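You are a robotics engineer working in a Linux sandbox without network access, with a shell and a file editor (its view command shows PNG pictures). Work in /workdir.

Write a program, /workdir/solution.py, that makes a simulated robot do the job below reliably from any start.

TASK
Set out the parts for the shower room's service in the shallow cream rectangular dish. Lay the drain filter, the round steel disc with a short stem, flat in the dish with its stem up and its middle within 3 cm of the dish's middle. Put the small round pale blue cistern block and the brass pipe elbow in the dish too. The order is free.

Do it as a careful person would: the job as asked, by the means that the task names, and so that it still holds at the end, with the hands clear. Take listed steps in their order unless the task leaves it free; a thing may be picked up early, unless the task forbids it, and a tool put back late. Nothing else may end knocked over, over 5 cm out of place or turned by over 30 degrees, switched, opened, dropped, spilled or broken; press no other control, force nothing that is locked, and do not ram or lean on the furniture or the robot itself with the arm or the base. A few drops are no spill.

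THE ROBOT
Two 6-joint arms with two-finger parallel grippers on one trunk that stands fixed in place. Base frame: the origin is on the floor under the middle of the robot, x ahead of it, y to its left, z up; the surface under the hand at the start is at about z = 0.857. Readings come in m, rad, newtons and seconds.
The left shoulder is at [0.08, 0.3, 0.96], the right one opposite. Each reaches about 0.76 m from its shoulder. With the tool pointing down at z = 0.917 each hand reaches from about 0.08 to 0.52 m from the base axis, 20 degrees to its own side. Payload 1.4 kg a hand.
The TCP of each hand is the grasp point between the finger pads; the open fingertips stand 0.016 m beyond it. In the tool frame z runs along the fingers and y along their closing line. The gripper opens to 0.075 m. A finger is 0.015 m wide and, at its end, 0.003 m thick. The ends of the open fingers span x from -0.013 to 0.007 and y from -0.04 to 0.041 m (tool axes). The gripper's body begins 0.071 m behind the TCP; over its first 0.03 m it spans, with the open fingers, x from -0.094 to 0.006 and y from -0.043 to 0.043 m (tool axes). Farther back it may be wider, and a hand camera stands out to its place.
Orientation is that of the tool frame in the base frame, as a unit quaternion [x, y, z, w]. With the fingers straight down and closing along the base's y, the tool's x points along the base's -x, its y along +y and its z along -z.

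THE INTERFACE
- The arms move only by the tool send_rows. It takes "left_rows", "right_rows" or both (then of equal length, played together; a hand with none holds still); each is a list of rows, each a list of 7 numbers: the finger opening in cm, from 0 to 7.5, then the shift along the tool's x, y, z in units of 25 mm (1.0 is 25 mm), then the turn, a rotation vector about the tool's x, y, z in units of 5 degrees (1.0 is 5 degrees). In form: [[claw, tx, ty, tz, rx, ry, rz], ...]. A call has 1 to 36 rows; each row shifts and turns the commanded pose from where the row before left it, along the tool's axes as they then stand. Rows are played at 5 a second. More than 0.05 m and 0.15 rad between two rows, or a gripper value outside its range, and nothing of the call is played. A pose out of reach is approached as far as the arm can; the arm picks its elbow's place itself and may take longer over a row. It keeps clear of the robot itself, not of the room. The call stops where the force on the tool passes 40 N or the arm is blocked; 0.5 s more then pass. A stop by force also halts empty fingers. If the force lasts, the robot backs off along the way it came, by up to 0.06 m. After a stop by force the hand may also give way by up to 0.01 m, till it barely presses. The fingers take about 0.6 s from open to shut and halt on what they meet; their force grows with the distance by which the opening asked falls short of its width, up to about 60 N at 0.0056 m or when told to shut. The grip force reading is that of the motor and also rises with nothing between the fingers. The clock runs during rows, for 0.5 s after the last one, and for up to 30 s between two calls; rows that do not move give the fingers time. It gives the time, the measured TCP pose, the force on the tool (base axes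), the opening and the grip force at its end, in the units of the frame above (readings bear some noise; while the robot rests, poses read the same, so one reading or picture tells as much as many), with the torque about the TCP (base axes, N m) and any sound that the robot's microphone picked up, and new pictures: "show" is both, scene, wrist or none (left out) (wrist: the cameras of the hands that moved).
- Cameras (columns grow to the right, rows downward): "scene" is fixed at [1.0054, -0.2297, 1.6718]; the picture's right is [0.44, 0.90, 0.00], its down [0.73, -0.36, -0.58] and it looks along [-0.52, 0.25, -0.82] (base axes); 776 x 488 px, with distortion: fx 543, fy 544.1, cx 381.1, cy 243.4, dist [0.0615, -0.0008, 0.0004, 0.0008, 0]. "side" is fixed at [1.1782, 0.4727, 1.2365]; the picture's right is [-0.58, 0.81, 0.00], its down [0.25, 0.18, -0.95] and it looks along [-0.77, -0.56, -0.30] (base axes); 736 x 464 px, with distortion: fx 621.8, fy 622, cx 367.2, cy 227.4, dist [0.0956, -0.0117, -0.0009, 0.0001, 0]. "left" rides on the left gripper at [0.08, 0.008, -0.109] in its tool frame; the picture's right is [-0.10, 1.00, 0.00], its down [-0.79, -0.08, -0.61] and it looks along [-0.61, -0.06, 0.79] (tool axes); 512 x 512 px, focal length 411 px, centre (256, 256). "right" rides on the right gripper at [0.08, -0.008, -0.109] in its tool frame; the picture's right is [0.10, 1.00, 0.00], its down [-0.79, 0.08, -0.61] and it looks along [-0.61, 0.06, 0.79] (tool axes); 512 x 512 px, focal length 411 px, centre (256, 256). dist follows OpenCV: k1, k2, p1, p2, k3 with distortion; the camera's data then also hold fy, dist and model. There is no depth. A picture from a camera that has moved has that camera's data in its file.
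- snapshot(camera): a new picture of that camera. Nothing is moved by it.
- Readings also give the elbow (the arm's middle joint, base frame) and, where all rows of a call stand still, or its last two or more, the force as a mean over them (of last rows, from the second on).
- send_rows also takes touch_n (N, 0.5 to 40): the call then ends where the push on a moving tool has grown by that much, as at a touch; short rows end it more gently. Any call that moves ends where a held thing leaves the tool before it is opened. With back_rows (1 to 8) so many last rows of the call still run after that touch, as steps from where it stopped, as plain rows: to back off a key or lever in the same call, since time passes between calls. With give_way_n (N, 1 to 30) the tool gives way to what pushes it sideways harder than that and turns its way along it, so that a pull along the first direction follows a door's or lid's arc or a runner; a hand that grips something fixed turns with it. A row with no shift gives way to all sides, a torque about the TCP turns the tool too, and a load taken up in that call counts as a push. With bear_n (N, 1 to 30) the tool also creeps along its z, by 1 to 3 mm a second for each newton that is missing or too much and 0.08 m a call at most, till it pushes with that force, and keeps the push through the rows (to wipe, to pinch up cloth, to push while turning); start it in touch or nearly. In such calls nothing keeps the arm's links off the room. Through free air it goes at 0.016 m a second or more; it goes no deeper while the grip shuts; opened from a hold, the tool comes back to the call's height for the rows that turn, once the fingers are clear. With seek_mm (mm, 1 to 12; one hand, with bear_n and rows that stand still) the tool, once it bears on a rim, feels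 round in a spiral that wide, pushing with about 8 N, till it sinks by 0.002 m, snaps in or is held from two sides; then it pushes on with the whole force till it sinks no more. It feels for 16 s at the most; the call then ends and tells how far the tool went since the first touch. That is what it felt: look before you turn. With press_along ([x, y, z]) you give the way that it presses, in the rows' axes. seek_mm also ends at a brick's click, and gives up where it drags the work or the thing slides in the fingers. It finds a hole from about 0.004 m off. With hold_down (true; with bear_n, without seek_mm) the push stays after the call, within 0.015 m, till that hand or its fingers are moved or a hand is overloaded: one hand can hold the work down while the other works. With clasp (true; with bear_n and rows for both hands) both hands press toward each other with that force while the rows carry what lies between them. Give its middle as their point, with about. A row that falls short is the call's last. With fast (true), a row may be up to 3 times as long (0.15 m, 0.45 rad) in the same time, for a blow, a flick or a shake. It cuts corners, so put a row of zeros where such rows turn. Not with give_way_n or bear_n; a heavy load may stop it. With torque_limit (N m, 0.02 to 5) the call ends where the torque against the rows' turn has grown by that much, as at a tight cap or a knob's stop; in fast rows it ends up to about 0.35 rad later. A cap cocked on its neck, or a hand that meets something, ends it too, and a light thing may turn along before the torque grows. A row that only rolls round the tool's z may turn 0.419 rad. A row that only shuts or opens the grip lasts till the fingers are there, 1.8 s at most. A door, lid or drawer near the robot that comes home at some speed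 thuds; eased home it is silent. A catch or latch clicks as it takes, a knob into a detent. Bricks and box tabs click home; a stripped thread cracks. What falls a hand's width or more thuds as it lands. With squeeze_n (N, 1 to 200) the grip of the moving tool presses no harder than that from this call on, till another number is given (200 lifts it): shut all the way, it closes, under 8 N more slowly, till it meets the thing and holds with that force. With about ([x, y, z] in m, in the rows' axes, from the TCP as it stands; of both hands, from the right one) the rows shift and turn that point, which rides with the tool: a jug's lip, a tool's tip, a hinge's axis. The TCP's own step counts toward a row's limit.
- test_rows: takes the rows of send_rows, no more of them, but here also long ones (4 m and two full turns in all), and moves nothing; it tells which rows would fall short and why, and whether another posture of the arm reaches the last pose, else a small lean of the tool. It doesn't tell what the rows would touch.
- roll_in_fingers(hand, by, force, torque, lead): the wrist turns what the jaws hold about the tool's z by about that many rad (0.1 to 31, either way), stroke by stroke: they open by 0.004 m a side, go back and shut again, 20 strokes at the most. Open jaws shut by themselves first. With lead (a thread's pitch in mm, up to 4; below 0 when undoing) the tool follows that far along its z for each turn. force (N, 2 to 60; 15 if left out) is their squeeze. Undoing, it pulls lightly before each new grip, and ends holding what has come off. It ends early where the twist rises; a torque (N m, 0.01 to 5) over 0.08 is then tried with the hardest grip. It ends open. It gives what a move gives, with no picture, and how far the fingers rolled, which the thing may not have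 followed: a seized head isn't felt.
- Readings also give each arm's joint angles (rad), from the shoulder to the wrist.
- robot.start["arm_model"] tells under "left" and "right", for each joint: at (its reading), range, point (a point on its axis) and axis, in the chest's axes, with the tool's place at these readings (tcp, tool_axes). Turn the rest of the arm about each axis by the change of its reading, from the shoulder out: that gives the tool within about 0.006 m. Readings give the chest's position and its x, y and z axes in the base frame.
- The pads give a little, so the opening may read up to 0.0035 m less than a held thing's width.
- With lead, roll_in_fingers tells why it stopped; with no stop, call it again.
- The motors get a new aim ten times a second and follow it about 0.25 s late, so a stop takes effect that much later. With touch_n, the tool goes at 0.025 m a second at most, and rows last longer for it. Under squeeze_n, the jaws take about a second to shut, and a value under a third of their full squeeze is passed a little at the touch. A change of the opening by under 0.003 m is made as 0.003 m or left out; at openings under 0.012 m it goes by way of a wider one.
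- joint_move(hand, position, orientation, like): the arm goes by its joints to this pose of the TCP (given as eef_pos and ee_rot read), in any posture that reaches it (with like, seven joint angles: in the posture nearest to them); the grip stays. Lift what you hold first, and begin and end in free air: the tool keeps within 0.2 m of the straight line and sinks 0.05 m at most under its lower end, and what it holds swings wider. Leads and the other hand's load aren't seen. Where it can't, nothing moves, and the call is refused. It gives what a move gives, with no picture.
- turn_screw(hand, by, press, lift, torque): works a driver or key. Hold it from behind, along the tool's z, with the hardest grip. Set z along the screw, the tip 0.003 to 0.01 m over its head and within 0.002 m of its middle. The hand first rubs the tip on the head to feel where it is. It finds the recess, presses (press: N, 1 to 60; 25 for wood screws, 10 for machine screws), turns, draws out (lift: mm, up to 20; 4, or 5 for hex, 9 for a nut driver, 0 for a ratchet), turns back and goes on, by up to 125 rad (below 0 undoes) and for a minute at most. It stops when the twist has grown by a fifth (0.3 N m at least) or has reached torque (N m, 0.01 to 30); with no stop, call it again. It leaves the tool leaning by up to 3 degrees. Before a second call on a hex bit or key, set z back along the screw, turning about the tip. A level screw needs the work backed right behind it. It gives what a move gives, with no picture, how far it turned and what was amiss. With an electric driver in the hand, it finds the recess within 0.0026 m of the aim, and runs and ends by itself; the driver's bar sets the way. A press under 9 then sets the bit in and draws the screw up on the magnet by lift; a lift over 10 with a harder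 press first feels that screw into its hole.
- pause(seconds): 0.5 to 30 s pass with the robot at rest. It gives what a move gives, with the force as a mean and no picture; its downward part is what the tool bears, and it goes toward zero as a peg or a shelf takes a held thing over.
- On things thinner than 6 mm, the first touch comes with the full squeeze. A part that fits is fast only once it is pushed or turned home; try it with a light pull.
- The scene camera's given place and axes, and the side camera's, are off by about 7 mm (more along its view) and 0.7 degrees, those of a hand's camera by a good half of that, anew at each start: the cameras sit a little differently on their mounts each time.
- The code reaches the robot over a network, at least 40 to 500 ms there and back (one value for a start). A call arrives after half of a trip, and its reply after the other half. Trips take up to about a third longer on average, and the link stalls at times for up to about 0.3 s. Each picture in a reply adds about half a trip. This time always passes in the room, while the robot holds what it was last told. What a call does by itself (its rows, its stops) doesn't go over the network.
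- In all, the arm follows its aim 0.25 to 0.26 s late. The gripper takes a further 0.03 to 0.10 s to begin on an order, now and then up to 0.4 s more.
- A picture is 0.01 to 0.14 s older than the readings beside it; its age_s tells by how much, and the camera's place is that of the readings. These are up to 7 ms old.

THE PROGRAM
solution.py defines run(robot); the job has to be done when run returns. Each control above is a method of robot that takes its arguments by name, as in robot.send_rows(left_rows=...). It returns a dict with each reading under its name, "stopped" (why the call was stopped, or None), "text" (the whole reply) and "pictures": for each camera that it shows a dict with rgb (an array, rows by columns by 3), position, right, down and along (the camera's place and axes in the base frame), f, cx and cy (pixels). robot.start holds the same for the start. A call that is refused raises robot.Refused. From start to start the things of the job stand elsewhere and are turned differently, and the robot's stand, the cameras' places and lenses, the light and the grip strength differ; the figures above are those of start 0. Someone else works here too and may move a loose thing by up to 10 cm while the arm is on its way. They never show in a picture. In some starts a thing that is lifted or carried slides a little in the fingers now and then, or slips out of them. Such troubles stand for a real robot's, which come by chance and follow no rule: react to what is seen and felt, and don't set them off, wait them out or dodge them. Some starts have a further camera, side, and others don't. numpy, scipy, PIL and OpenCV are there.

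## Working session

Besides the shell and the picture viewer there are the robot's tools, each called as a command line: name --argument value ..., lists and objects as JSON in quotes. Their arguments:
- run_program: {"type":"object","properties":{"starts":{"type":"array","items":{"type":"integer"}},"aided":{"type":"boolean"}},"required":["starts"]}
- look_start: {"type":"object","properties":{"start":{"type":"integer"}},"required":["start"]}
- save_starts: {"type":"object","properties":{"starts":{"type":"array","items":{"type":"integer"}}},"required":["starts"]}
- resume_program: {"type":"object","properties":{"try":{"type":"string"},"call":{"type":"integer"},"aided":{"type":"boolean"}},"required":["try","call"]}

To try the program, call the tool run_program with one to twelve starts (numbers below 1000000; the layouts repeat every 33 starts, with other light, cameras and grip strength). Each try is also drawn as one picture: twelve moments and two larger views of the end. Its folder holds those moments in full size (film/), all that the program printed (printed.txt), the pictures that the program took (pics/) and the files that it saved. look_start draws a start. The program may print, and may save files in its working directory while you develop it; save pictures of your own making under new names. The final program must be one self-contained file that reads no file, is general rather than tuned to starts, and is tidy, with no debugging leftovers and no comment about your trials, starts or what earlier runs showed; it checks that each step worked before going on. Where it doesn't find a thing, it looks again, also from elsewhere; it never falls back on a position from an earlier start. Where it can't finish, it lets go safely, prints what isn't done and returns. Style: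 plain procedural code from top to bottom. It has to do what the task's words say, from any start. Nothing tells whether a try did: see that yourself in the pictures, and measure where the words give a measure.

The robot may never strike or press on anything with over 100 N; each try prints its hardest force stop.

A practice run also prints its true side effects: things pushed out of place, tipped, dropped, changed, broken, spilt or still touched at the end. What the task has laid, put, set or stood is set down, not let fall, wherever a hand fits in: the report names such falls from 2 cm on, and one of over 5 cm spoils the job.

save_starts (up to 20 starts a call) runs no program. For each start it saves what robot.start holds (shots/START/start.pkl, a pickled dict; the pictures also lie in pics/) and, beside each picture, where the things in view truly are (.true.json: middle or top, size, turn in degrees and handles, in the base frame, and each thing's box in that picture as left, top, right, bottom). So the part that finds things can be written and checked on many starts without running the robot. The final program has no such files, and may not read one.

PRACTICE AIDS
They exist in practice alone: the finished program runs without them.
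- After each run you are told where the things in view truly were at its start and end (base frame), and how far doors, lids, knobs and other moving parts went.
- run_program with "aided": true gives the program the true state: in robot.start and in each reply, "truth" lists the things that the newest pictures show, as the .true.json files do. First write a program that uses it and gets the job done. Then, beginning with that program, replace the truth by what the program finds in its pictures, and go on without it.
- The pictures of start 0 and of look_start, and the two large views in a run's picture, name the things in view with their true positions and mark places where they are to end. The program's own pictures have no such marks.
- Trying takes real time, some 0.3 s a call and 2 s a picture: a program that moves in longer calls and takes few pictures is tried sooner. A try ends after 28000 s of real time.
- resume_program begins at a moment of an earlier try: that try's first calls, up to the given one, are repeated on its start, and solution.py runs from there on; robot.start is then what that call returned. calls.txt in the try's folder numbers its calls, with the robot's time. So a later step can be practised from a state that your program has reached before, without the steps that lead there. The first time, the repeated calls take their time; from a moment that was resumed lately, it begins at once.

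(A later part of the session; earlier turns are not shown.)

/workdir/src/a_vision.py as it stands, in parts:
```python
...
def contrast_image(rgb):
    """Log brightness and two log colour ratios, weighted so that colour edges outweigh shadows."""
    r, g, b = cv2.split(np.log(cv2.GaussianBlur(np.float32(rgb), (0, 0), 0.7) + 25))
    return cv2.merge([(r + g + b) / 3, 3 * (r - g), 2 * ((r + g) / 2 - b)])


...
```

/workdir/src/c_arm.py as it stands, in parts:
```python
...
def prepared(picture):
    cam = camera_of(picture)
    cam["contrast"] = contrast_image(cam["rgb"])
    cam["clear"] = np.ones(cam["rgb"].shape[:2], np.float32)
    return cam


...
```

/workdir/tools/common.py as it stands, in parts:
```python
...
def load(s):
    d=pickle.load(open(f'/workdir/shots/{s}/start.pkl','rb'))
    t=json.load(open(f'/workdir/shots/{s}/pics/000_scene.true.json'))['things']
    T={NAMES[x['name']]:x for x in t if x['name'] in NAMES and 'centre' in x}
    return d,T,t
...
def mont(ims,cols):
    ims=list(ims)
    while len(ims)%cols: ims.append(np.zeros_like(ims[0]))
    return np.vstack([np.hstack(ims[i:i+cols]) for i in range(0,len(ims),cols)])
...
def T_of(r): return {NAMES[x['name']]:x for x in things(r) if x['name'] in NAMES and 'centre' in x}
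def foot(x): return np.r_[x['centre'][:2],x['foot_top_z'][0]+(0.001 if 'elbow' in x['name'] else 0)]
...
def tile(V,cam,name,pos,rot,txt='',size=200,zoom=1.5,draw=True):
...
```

```bash
cd /workdir; cat src/d_survey.py; cat tools/common.py; cat tools/test_scene.py; cat tools/exp.py; cat solution.py
```

```text
from c_arm import *  #DEV


def onto_height(cam, pos, z):
    """The point at height z on the camera's ray through pos."""
    return cam["pos"] + (pos - cam["pos"]) * (z - cam["pos"][2]) / (pos[2] - cam["pos"][2])


def dish_distance(dish, points):
    """Level distance from the dish's outer edge; negative inside."""
    corner = np.abs((points - dish[0]) @ dish[1][:, :2]) - (DISH_HALF - DISH_CORNER)
    return np.linalg.norm(np.maximum(corner, 0), axis=-1) + np.minimum(corner.max(axis=-1), 0) - DISH_CORNER


def find_dish(cam, table_z, loose_z):
    """The dish's pose in a fixed camera's picture, or None."""
    best = (0.5, None)
    for pos in likely_places(cam, "dish", table_z, 5):
        _, pos, rot = search(cam, "dish", pos, yawed(np.radians(np.arange(0, 180, 3))), 0.07, (0.97, 1, 1.03))
        turns = yawed(np.radians(np.arange(-6, 7, 2)), rot)
        _, pos, rot = search(cam, "dish", onto_height(cam, pos, table_z), turns, 0.03, (0.98, 1, 1.02))
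        pos, rot = refine(cam, "dish", onto_height(cam, pos, table_z), rot,
                          [0.02, 0.02, loose_z], [1e-5, 1e-5, 0.1], (4, 2, 1.5))
        score = edge_score(cam, "dish", pos, rot)
        if score > best[0]:
            best = (score, (pos, rot))
        if score > 0.7:
            break
    cam["score"] = best[0]  #DEV
    return best[1]


def wood_colour(cam, dish):
    """The counter's colour: the commonest round the dish, on the side away from the robot."""
    offsets = np.vstack([ring(90) * radius for radius in np.arange(0.15, 0.3, 0.01)])
    pixels = project(cam, dish[0] + offsets[offsets @ unit(dish[0] * [1, 1, 0]) > -0.05])
    return np.median(sample(cam["contrast"], pixels)[sample(cam["clear"], pixels, cv2.BORDER_CONSTANT) > 0.5], axis=0)


def colour_fits(cam, name, pos, rot, wood):
    inside = (silhouette(cam, name, pos, rot) > 0) & (cam["clear"] > 0)
    if inside.sum() < 20:
        return False
    colour = np.median(cam["contrast"][inside], axis=0) - wood
    cam["colour"] = colour  #DEV
    return np.all((colour > COLOUR[name][0]) & (colour < COLOUR[name][1]))


def find_part(cam, name, dish, hints):
    """A part's pose in a fixed camera's picture, or None. hints are further places to try."""
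    table_z = dish[0][2]
    wood = wood_colour(cam, dish)
    turns = yawed(np.radians(np.arange(0, 360, 12 if name == "elbow" else 360)))
    places = [(pos, 0.02) for pos in likely_places(cam, name, table_z, 14)]
    places += [(pos, 0.04) for pos in [*hints, *(dish[0] + np.outer([-0.075, 0, 0.075], dish[1][:, 0]))]]
    best = (MATCH[name], None)
    cam["all"] = []  #DEV
    for pos, radius in places:
        score, pos, rot = search(cam, name, pos, turns, radius)
        if score < MATCH[name] / 2:
            continue
        floor = table_z + DISH_FLOOR * (dish_distance(dish, onto_height(cam, pos, table_z)) < 0)
        pos, rot = refine(cam, name, onto_height(cam, pos, floor), rot,
                          [0.01, 0.01, 0.001], [1e-5, 1e-5, 0.2], (3, 2, 1.5))
        score = edge_score(cam, name, pos, rot)
        cam["all"].append((score, pos, rot, colour_fits(cam, name, pos, rot, wood), cam.get("colour")))  #DEV
        if score > best[0] and colour_fits(cam, name, pos, rot, wood):
            best = (score, (pos, rot))
    cam["score"] = best[0]  #DEV
    return best[1]


def map_counter(cam, things):
    """Two maps over the grid: the distance to other things, and to the end of the visible bare counter."""
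    dish = things["dish"]
    grid = table_grid(dish[0][2] + 0.01)
    pixels = project(cam, grid)
    image = sample(cv2.GaussianBlur(cam["contrast"], (0, 0), 1.2), pixels)
    shown = sample(cv2.erode(cam["clear"], np.ones((31, 31))), pixels, cv2.BORDER_CONSTANT) > 0.99
    off = image - wood_colour(cam, dish)
    wood = np.uint8(shown & (off[..., 0] > -0.3) & (np.abs(off[..., 1:]) < 0.3).all(axis=2))
    wood = cv2.morphologyEx(wood, cv2.MORPH_OPEN, np.ones((9, 9)))
    labels = cv2.connectedComponents(wood | np.uint8(dish_distance(dish, grid) < 0.03))[1]
    joined = np.uint8(labels == labels.flat[np.argmin(dish_distance(dish, grid))])
    top = np.zeros_like(wood)
    cv2.fillConvexPoly(top, cv2.convexHull(cv2.findNonZero(joined & (wood | (dish_distance(dish, grid) < -0.03)))), 1)
    known = sum(silhouette(cam, name, *pose) for name, pose in things.items())
    slope = np.sqrt((cv2.Sobel(image, -1, 1, 0) ** 2 + cv2.Sobel(image, -1, 0, 1) ** 2).sum(axis=2)) / 8
    inland = cv2.distanceTransform(top, cv2.DIST_L2, 5) * CELL
    edges = np.uint8((slope > 0.09) & shown & (inland > 0.04) & (sample(grown(known, 5), pixels) == 0))
    clutter = np.zeros_like(wood)
    outlines = cv2.findContours(cv2.morphologyEx(edges, cv2.MORPH_CLOSE, np.ones((3, 3))),
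                                cv2.RETR_EXTERNAL, cv2.CHAIN_APPROX_SIMPLE)[0]
    cv2.drawContours(clutter, [c for c in outlines if cv2.contourArea(c) > 30], -1, 1, -1)
    return cv2.distanceTransform(1 - clutter, cv2.DIST_L2, 5) * CELL, inland
import json,pickle,glob,numpy as np,cv2,os
NAMES={'drain hair trap':'filter','cream welcome tray':'dish','cistern block':'block','brass elbow':'elbow'}
def starts(): return sorted(int(p.split('/')[-1]) for p in glob.glob('/workdir/shots/*'))
def load(s):
    d=pickle.load(open(f'/workdir/shots/{s}/start.pkl','rb'))
    t=json.load(open(f'/workdir/shots/{s}/pics/000_scene.true.json'))['things']
    T={NAMES[x['name']]:x for x in t if x['name'] in NAMES and 'centre' in x}
    return d,T,t
def proj(p,X):
    X=np.atleast_2d(X)-p['position']
    z=X@p['along']; x=X@p['right']/z; y=X@p['down']/z
    if 'dist' in p:
        k1,k2,p1,p2,k3=p['dist']; r=x*x+y*y; g=1+k1*r+k2*r*r+k3*r**3
        x,y=x*g+2*p1*x*y+p2*(r+2*x*x), y*g+p1*(r+2*y*y)+2*p2*x*y
    return np.stack([p['f']*x+p['cx'],p.get('fy',p['f'])*y+p['cy']],-1)
def mont(ims,cols):
    ims=list(ims)
    while len(ims)%cols: ims.append(np.zeros_like(ims[0]))
    return np.vstack([np.hstack(ims[i:i+cols]) for i in range(0,len(ims),cols)])
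def things(r):
    t=r['truth']; t=t['things'] if isinstance(t,dict) else t
    return t
def T_of(r): return {NAMES[x['name']]:x for x in things(r) if x['name'] in NAMES and 'centre' in x}
def foot(x): return np.r_[x['centre'][:2],x['foot_top_z'][0]+(0.001 if 'elbow' in x['name'] else 0)]
def Rz(deg):
    a=np.radians(deg); return np.array([[np.cos(a),-np.sin(a),0],[np.sin(a),np.cos(a),0],[0,0,1]])
def tile(V,cam,name,pos,rot,txt='',size=200,zoom=1.5,draw=True):
    mid=pos+rot[:,2]*V.HEIGHT[name]/2; u=V.project(cam,mid); w=zoom*max(V.RADIUS[name],.022)*cam['focal'][0]/np.linalg.norm(mid-cam['pos']); k=2*w/size
    im=cv2.warpAffine(cam['rgb'][...,::-1].copy(),np.array([[k,0,u[0]-w],[0,k,u[1]-w]]),(size,size),flags=cv2.WARP_INVERSE_MAP|cv2.INTER_CUBIC)
    if draw:
      for q in V.outline_in(cam,name,pos,rot)[1]:
        x,y=np.round((q-u+w)/k).astype(int)
        if 0<=x<size and 0<=y<size: im[y,x]=(0,0,255)
    for i,l in enumerate(txt.split('\n')):
        cv2.putText(im,l,(2,11+12*i),0,0.38,(255,255,255),3); cv2.putText(im,l,(2,11+12*i),0,0.38,(160,0,0),1)
    return im
import sys,time; sys.path[:0]=['/workdir/tools','/workdir/src']
from common import *
import d_survey as V
from multiprocessing import Pool
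np.set_printoptions(suppress=True,linewidth=200)
def one(s):
    cv2.setNumThreads(1)
    d,T,t=load(s); out=[]
    c=V.prepared(d['pictures']['scene'])
    for h in V.SHOULDER: V.hide_arm(c,c['clear'],h,*V.read_pose({'now':d},h))
    dish=V.find_dish(c,.857,.01); th={'dish':dish}; e0=V.onto_height(c,dish[0],foot(T['dish'])[2])-foot(T['dish'])
    out.append((s,'dish',True,c['score'],np.zeros(3),dish[0]-foot(T['dish']),True,None))
    for n in V.PARTS:
        r=V.find_part(c,n,dish,[])
        if r: th[n]=r
        for sc,p,R,cf,col in c['all']:
            err=V.onto_height(c,p,foot(T[n])[2])-foot(T[n])-e0
            out.append((s,n,np.linalg.norm(err[:2])<0.02,sc,col,err,cf,tile(V,c,n,p,R,f'{s} {n} {sc:.2f}\n{np.round(col,2)}',size=160)))
    cl,inl=V.map_counter(c,th)
    px=V.project(c,V.table_grid(dish[0][2]+.01))
    im=V.sample((c['rgb'][...,::-1]*(0.5+0.5*c['clear'][...,None])).astype(np.uint8),px,cv2.BORDER_CONSTANT); im[cl==0]=(im[cl==0]*.5+[127,0,0]); im[(inl>0)&(inl<.007)]=(0,255,0)
    j=int((dish[0][1]+1.2)/.003); j=np.clip(j,160,640)
    return out,cv2.resize(im[130:434,j-160:j+160],(200,190),interpolation=cv2.INTER_AREA)
if __name__=='__main__':
    S=[int(a) for a in sys.argv[1:]] or starts()
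    t=time.time(); RES=Pool(2).map(one,S); O=sum([r[0] for r in RES],[]); print(time.time()-t); ims=[]
    for n in NAMES.values():
        tr=[max([o for o in O if o[0]==s and o[1]==n and o[2]],key=lambda o:o[3],default=None) for s in S]
        print(n,'missing',[s for s,x in zip(S,tr) if x is None],'colour rejected',[x[0] for x in tr if x and not x[6]]); tr=sorted([x for x in tr if x],key=lambda o:o[3])
        fa=sorted([o for o in O if o[1]==n and not o[2] and o[6]],key=lambda o:-o[3])
        print('  true',[(o[0],round(float(o[3]),2)) for o in tr[:6]],np.median([o[3] for o in tr]).round(2),'false',[(o[0],round(float(o[3]),2)) for o in fa[:6]])
        print('  col',np.percentile([o[4] for o in tr],[0,50,100],axis=0).T.round(2).tolist(),'err',(np.std([o[5] for o in tr],0)*1000).round(1),(np.abs([o[5] for o in tr]).max(0)*1000).round(1))
        if n!='dish': ims+=[o[-1] for o in tr[:4]+fa[:6]]
    cv2.imwrite('view/b.png',mont(ims,10)); cv2.imwrite('view/a.png',mont([r[1] for r in RES][:40],8))
import numpy as np, pickle, os, sys
from scipy.spatial.transform import Rotation as Rot
def ori(az,tilt,roll=0):
    az,tilt,roll=np.radians([az,tilt,roll])
    return Rot.from_euler('z',az).as_matrix()@Rot.from_euler('y',-tilt).as_matrix()@np.diag([-1.,1,-1])@Rot.from_euler('z',roll).as_matrix()
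class E:
    def __init__(s,robot):
        s.robot=robot; s.log=[robot.start]; s.r=robot.start
        s.cmd={h:(np.array(robot.start[h+'_eef_pos']),Rot.from_quat(robot.start[h+'_ee_rot']).as_matrix()) for h in ('left','right')}
    def rows(s,h,p,R,claw,step):
        p0,R0=s.cmd[h]; p=np.array(p,float)
        rv=Rot.from_matrix(R0.T@R).as_rotvec()
        n=int(max(1,np.ceil(np.linalg.norm(p-p0)/step),np.ceil(np.linalg.norm(rv)/0.12)))
        rows=[];Rc=R0
        for i in range(n):
            rows.append([claw,*(Rc.T@(p-p0)/n/0.025),*(np.degrees(rv/n)/5)]); Rc=Rc@Rot.from_rotvec(rv/n).as_matrix()
        return [[float(x) for x in w] for w in rows]
    def go(s,h,p,R,claw=7.5,step=0.03,still=0,**k):
        p=np.array(p,float)
        r=s.robot.send_rows(**{h+'_rows':s.rows(h,p,R,claw,step)+[[claw,0,0,0,0,0,0]]*still},**k); s.cmd[h]=(p,R); r['cmd']=(h,p,R); s.log.append(r); s.r=r
        Rm=Rot.from_quat(r[h+'_ee_rot']).as_matrix()
        print(h[0],'t',r['clock'],'cmd',p.round(3),'err',((np.array(r[h+'_eef_pos'])-p)*1000).round(1),np.degrees(Rot.from_matrix(Rm@R.T).as_rotvec()).round(1),'F',r[h+'_contact_force'],r[h+'_ft_torque'],r[h+'_joint angles'],r[h+'_opening'],r['stopped'])
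        return r
    def save(s): pickle.dump(s.log,open('log.pkl','wb')); print(' '*1800)
import sys; sys.path.insert(0,'/workdir/tools')
from exp import *
NAMES={'drain hair trap':'filter','cream welcome tray':'dish','cistern block':'block','brass elbow':'elbow'}
def run(robot):
    e=E(robot)
    def things(r):
        t=r['truth']; t=t['things'] if isinstance(t,dict) else t
        return {NAMES[x['name']]:x for x in t if x['name'] in NAMES and 'centre' in x}
    T=things(robot.start); z0=T['dish']['foot_top_z'][0]
    SH={'left':np.array([.06,.3]),'right':np.array([.06,-.3])}
    home={}
    for h in SH:
        p,R=e.cmd[h]; d=p[:2]-SH[h]; az=np.degrees(np.arctan2(d[1],d[0]))
        home[h]=(np.r_[SH[h]+0.33*d/np.linalg.norm(d),1.02],ori(az,20))
        e.go(h,p+[0,0,.09],R); e.go(h,*home[h],show='scene' if h=='right' else 'none')
    for h in SH:
        for n in ('dish','filter','elbow','block'):
            c=np.array(T[n]['centre'][:2]); d=c-SH[h]; dist=np.linalg.norm(d); u=d/dist; az=np.degrees(np.arctan2(d[1],d[0]))
            if n=='dish' and dist>0.72: continue
            if n!='dish' and dist>min(np.linalg.norm(c-s) for s in SH.values())+1e-6: continue
            tl=35 if dist<0.6 else 45 if dist<0.65 else 50
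            ex=max(0,dist-0.67)
            if n=='dish': views=[(10,0.18,0.22,0),(25,0.15,0.15,30),(25,0.15,0.15,-30),(40,0.16,0.09,0)]
            else: views=[(15,max(0.12,dist-0.47),0.15,0),(tl,0.09+ex,0.11,0),(tl,0.03+ex,0.07,0),(tl,ex,0.055,0)]
            for tilt,back,up,roll in views:
                if dist-back<0.25: continue
                r=e.go(h,np.r_[c-back*u,z0+up],ori(az,tilt,roll),still=1,show='wrist')
                T.update(things(r))
            e.go(h,np.r_[c-(0.08+ex)*u,z0+0.16],e.cmd[h][1])
        e.go(h,*home[h],show='scene')
    e.save()
```

View /workdir/start0/pics/000_scene.png

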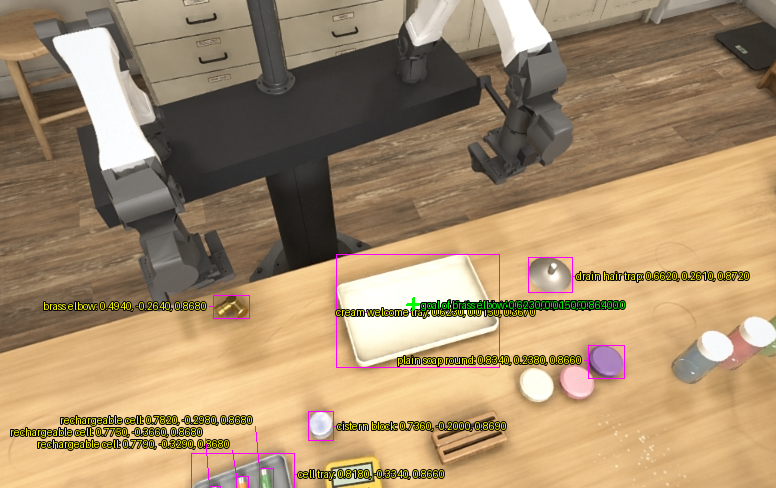

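View /workdir/view/b.png

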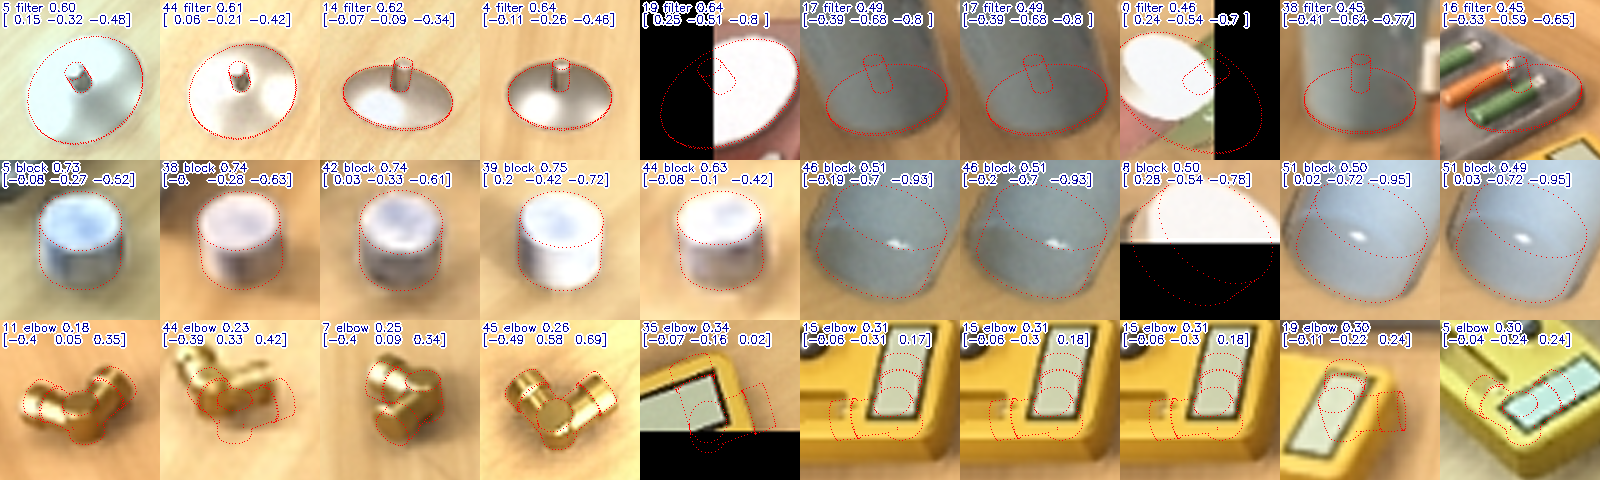

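```bash
cd /workdir; cat > /tmp/l.py <<'E'
import sys; sys.path[:0]=['/workdir/tools','/workdir/src']
from common import *
S={'L':np.array([.06,.3]),'R':np.array([.06,-.3])}
for s in range(20):
    d,T,t=load(s)
    print(s,' '.join(f"{n[0]} ({T[n]['centre'][0]:.2f},{T[n]['centre'][1]:+.2f}) L{np.linalg.norm(T[n]['centre'][:2]-S['L']):.2f} R{np.linalg.norm(T[n]['centre'][:2]-S['R']):.2f} |" for n in ('dish','filter','elbow','block')), T['dish'].get('turn_deg',T['dish'].get('yaw_deg')))
d,T,t=load(0)
for x in t: print(x)
E
python3 /tmp/l.py
```

```text
0 d (0.62,+0.01) L0.63 R0.65 | f (0.66,+0.26) L0.60 R0.82 | e (0.49,-0.26) L0.71 R0.44 | b (0.74,-0.20) L0.84 R0.68 | None
1 d (0.59,+0.05) L0.59 R0.63 | f (0.61,+0.30) L0.56 R0.82 | e (0.73,-0.24) L0.86 R0.67 | b (0.73,-0.10) L0.78 R0.70 | None
2 d (0.66,-0.00) L0.67 R0.67 | f (0.70,+0.28) L0.64 R0.87 | e (0.60,-0.23) L0.75 R0.54 | b (0.75,-0.20) L0.85 R0.70 | None
3 d (0.57,+0.03) L0.57 R0.61 | f (0.62,+0.24) L0.57 R0.78 | e (0.56,-0.27) L0.76 R0.51 | b (0.73,-0.21) L0.84 R0.67 | None
4 d (0.56,-0.42) L0.88 R0.51 | f (0.60,-0.23) L0.76 R0.54 | e (0.30,-0.59) L0.93 R0.38 | b (0.46,-0.63) L1.01 R0.52 | None
5 d (0.60,-0.02) L0.63 R0.61 | f (0.71,+0.29) L0.65 R0.88 | e (0.55,-0.34) L0.81 R0.49 | b (0.70,-0.25) L0.84 R0.64 | None
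6 d (0.60,+0.05) L0.60 R0.64 | f (0.58,+0.29) L0.52 R0.79 | e (0.58,-0.18) L0.71 R0.54 | b (0.75,-0.12) L0.81 R0.71 | None
7 d (0.65,+0.01) L0.66 R0.67 | f (0.52,+0.30) L0.46 R0.76 | e (0.62,-0.18) L0.74 R0.57 | b (0.76,-0.20) L0.86 R0.71 | None
8 d (0.66,-0.00) L0.67 R0.67 | f (0.58,+0.24) L0.53 R0.75 | e (0.55,-0.21) L0.71 R0.50 | b (0.76,-0.18) L0.85 R0.71 | None
9 d (0.61,+0.21) L0.56 R0.75 | f (0.63,+0.54) L0.62 R1.02 | e (0.67,-0.08) L0.72 R0.65 | b (0.75,+0.03) L0.74 R0.76 | None
10 d (0.54,-0.38) L0.83 R0.49 | f (0.69,-0.14) L0.77 R0.65 | e (0.34,-0.51) L0.85 R0.35 | b (0.47,-0.61) L1.00 R0.51 | None
11 d (0.35,+0.49) L0.35 R0.85 | f (0.10,+0.68) L0.38 R0.98 | e (0.61,+0.36) L0.56 R0.86 | b (0.58,+0.47) L0.55 R0.93 | None
12 d (0.60,+0.11) L0.57 R0.68 | f (0.58,+0.27) L0.52 R0.77 | e (0.56,-0.23) L0.73 R0.51 | b (0.73,-0.20) L0.83 R0.68 | None
13 d (0.57,-0.03) L0.61 R0.58 | f (0.60,+0.29) L0.54 R0.80 | e (0.64,-0.31) L0.85 R0.58 | b (0.72,-0.18) L0.82 R0.67 | None
14 d (0.66,-0.03) L0.68 R0.65 | f (0.67,+0.24) L0.61 R0.82 | e (0.64,-0.30) L0.83 R0.58 | b (0.72,-0.23) L0.84 R0.66 | None
15 d (0.57,+0.03) L0.58 R0.61 | f (0.65,+0.20) L0.59 R0.77 | e (0.56,-0.11) L0.64 R0.53 | b (0.71,-0.28) L0.87 R0.65 | None
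16 d (0.62,+0.08) L0.60 R0.68 | f (0.55,+0.31) L0.49 R0.78 | e (0.63,-0.09) L0.69 R0.61 | b (0.71,-0.12) L0.78 R0.67 | None
17 d (0.60,+0.09) L0.58 R0.66 | f (0.61,+0.29) L0.56 R0.81 | e (0.62,-0.28) L0.80 R0.56 | b (0.72,-0.15) L0.80 R0.68 | None
18 d (0.60,+0.06) L0.59 R0.65 | f (0.65,+0.28) L0.59 R0.83 | e (0.61,-0.13) L0.70 R0.58 | b (0.79,-0.03) L0.80 R0.78 | None
19 d (0.41,+0.58) L0.45 R0.94 | f (0.19,+0.60) L0.33 R0.91 | e (0.46,+0.33) L0.40 R0.74 | b (0.61,+0.46) L0.57 R0.93 | None
{'name': 'drain hair trap', 'centre': [0.662, 0.261, 0.872], 'size': [0.074, 0.074, 0.03], 'yaw': -14.0, 'tilt': 0, 'foot_top_z': [0.857, 0.887], 'box': [528, 257, 572, 292]}
{'name': 'cream welcome tray', 'top': [0.623, 0.015, 0.862], 'size': [0.224, 0.134], 'yaw': 81.0}
{'name': 'cistern block', 'centre': [0.736, -0.2, 0.869], 'size': [0.034, 0.034, 0.024], 'yaw': -92.0, 'tilt': 0, 'foot_top_z': [0.857, 0.881], 'box': [308, 411, 333, 440]}
{'name': 'cream welcome tray', 'centre': [0.623, 0.015, 0.867], 'size': [0.24, 0.15, 0.02], 'yaw': 81.0, 'tilt': 0, 'foot_top_z': [0.857, 0.877], 'box': [336, 254, 499, 367]}
{'name': 'brass elbow', 'centre': [0.494, -0.264, 0.868], 'size': [0.052, 0.049, 0.025], 'yaw': 107.0, 'tilt': 0, 'foot_top_z': [0.856, 0.881], 'box': [213, 295, 249, 318]}
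{'name': 'rechargeable cell', 'centre': [0.779, -0.329, 0.868], 'size': [0.014, 0.049, 0.014], 'yaw': -99.0, 'tilt': 15, 'foot_top_z': [0.86, 0.877], 'box': [236, 476, 248, 490]}
{'name': 'rechargeable cell', 'centre': [0.775, -0.366, 0.868], 'size': [0.014, 0.049, 0.014], 'yaw': -100.0, 'tilt': 15, 'foot_top_z': [0.86, 0.877], 'box': [209, 486, 220, 490]}
{'name': 'rechargeable cell', 'centre': [0.782, -0.298, 0.868], 'size': [0.014, 0.049, 0.014], 'yaw': -98.0, 'tilt': 15, 'foot_top_z': [0.86, 0.877], 'box': [259, 468, 273, 489]}
{'name': 'sewing things drawer', 'centre': [0.608, -0.553, 0.682], 'handles': [[0.422, -0.531, 0.697]], 'moves': 'slides', 'axis': [-0.99, 0.12, 0.0], 'now': 0.0, 'shut_open': [0.0, 0.304]}
{'name': 'cell tray', 'centre': [0.818, -0.334, 0.866], 'size': [0.13, 0.155, 0.018], 'yaw': -97.0, 'tilt': 0, 'foot_top_z': [0.857, 0.875], 'box': [191, 453, 294, 490]}
{'name': 'flat key', 'centre': [0.79, -0.449, 0.861], 'size': [0.053, 0.068, 0.007], 'yaw': 103.0, 'tilt': 0, 'foot_top_z': [0.857, 0.864]}
{'name': 'plain soap round', 'centre': [0.834, 0.238, 0.866], 'size': [0.05, 0.05, 0.018], 'yaw': 83.0, 'tilt': 0, 'foot_top_z': [0.857, 0.875], 'box': [588, 345, 624, 378]}
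{'name': 'spare soaps drawer', 'centre': [0.675, 0.025, 0.682], 'handles': [[0.489, 0.047, 0.697]], 'moves': 'slides', 'axis': [-0.99, 0.12, 0.0], 'now': 0.0, 'shut_open': [0.0, 0.304]}
{'name': 'torch switch', 'centre': [0.506, -0.733, 0.902], 'handles': [[0.506, -0.733, 0.904]], 'moves': 'slides', 'axis': [0.0, 0.0, -1.0], 'now': -0.0, 'shut_open': [0.0, 0.003]}
{'name': 'wind-up torch', 'centre': [0.538, -0.725, 0.88], 'size': [0.052, 0.145, 0.045], 'yaw': -77.0, 'tilt': 0, 'foot_top_z': [0.857, 0.902]}
```

```bash
cd /workdir; export OMP_NUM_THREADS=1 OPENBLAS_NUM_THREADS=1; ls runs; cat > /tmp/br.py <<'E'
import sys,time; sys.path[:0]=['/workdir/tools','/workdir/src']
from common import *
import d_survey as V
ims=[]
def add(c,p):
    t=tile(V,c,'elbow',p,np.eye(3),size=130,zoom=2.0,draw=False)
    im=V.contrast_image(t[...,::-1]); off=im-np.median(im.reshape(-1,3),0)
    h=off[...,2]-0.8*off[...,1]; h2=h-0.4*off[...,0]
    f=lambda h:np.repeat((np.clip(h/0.6,0,1)*255).astype(np.uint8)[...,None],3,2)
    ims.extend([t,f(h),f(h2)])
for s in [11,44,7,45,34,3,15,19,36,5,0,1,2,8,9,12]:
    d,T,t=load(s); add(V.prepared(d['pictures']['scene']),foot(T['elbow']))
for f in sorted(glob.glob('runs/00[345]*/log.pkl')):
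    L=pickle.load(open(f,'rb')); T=T_of(L[0]); k=0
    for r in L[1:]:
        for h in ('left','right'):
            if h in r.get('pictures',{}) and np.linalg.norm(np.array(r[h+'_eef_pos'])-T['elbow']['centre'])<0.16 and k<2:
                add(V.prepared(r['pictures'][h]),foot(T['elbow'])); k+=1
cv2.imwrite('view/a.png',mont(ims,12))
E
python3 /tmp/br.py
```

```text
003_start0
004_start15
005_start0
005_start10
005_start5
005_start7Traceback (most recent call last):
  File "/tmp/br.py", line 17, in <module>
    if h in r.get('pictures',{}) and np.linalg.norm(np.array(r[h+'_eef_pos'])-T['elbow']['centre'])<0.16 and k<2:
                                                             ~^^^^^^^^^^^^^^
KeyError: 'left_eef_pos'
```

View /workdir/view/a.png

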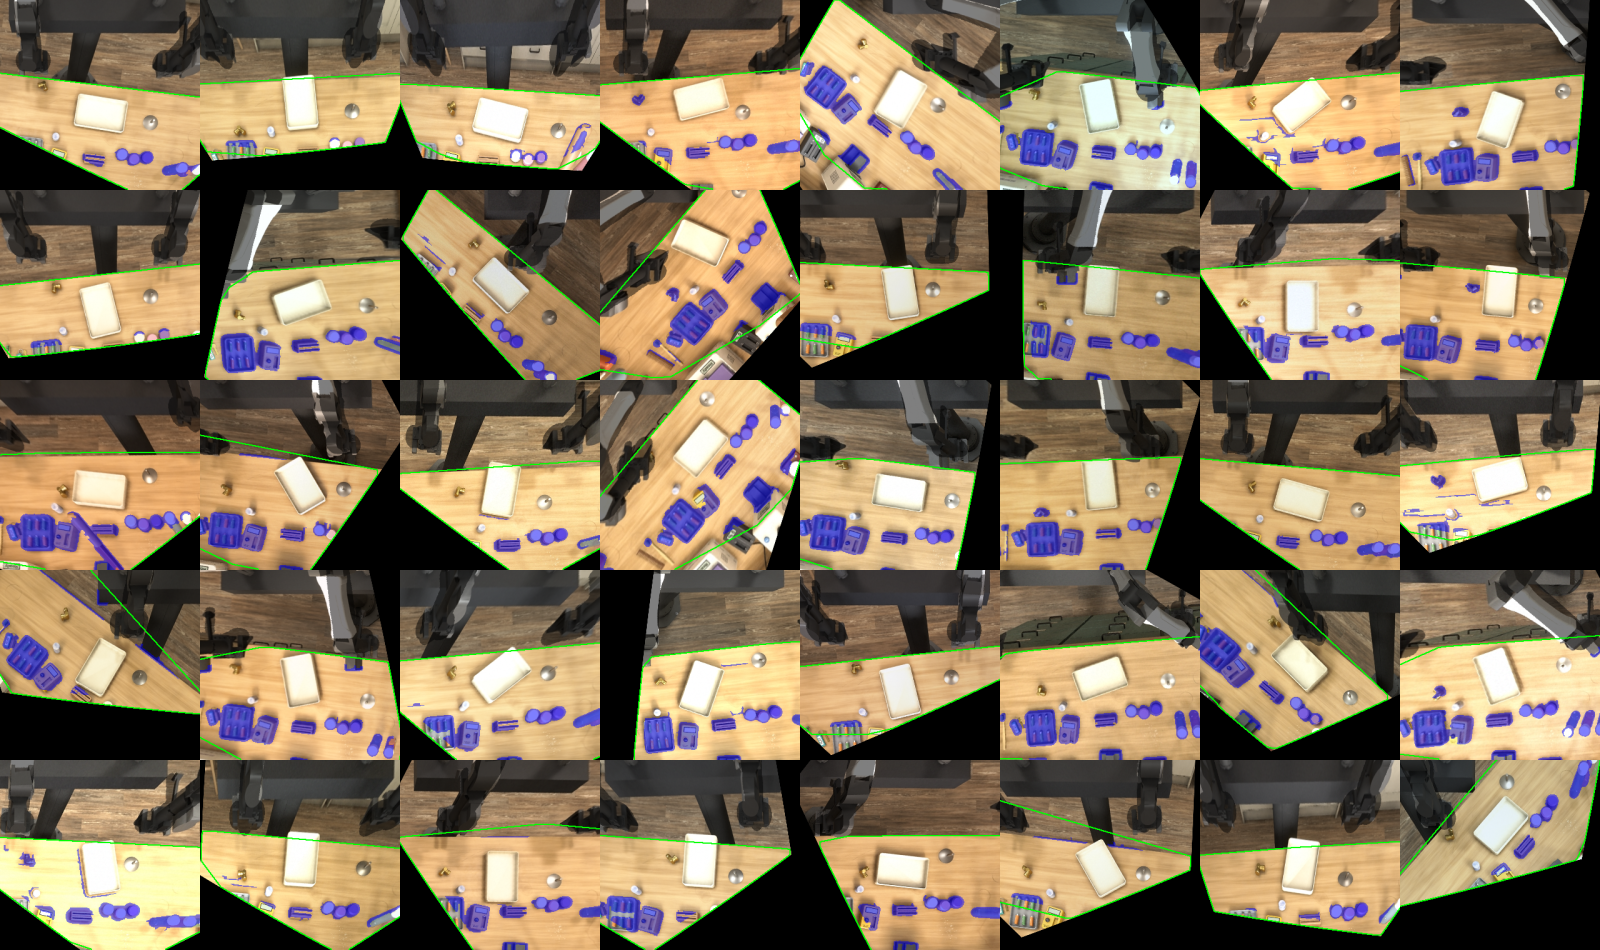

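```bash
cd /workdir; export OMP_NUM_THREADS=1 OPENBLAS_NUM_THREADS=1; sed -i "s/if h in r.get('pictures',{}) and/if h+'_eef_pos' in r and h in r.get('pictures',{}) and/" /tmp/br.py; python3 /tmp/br.py
```

```text
(no output)
```

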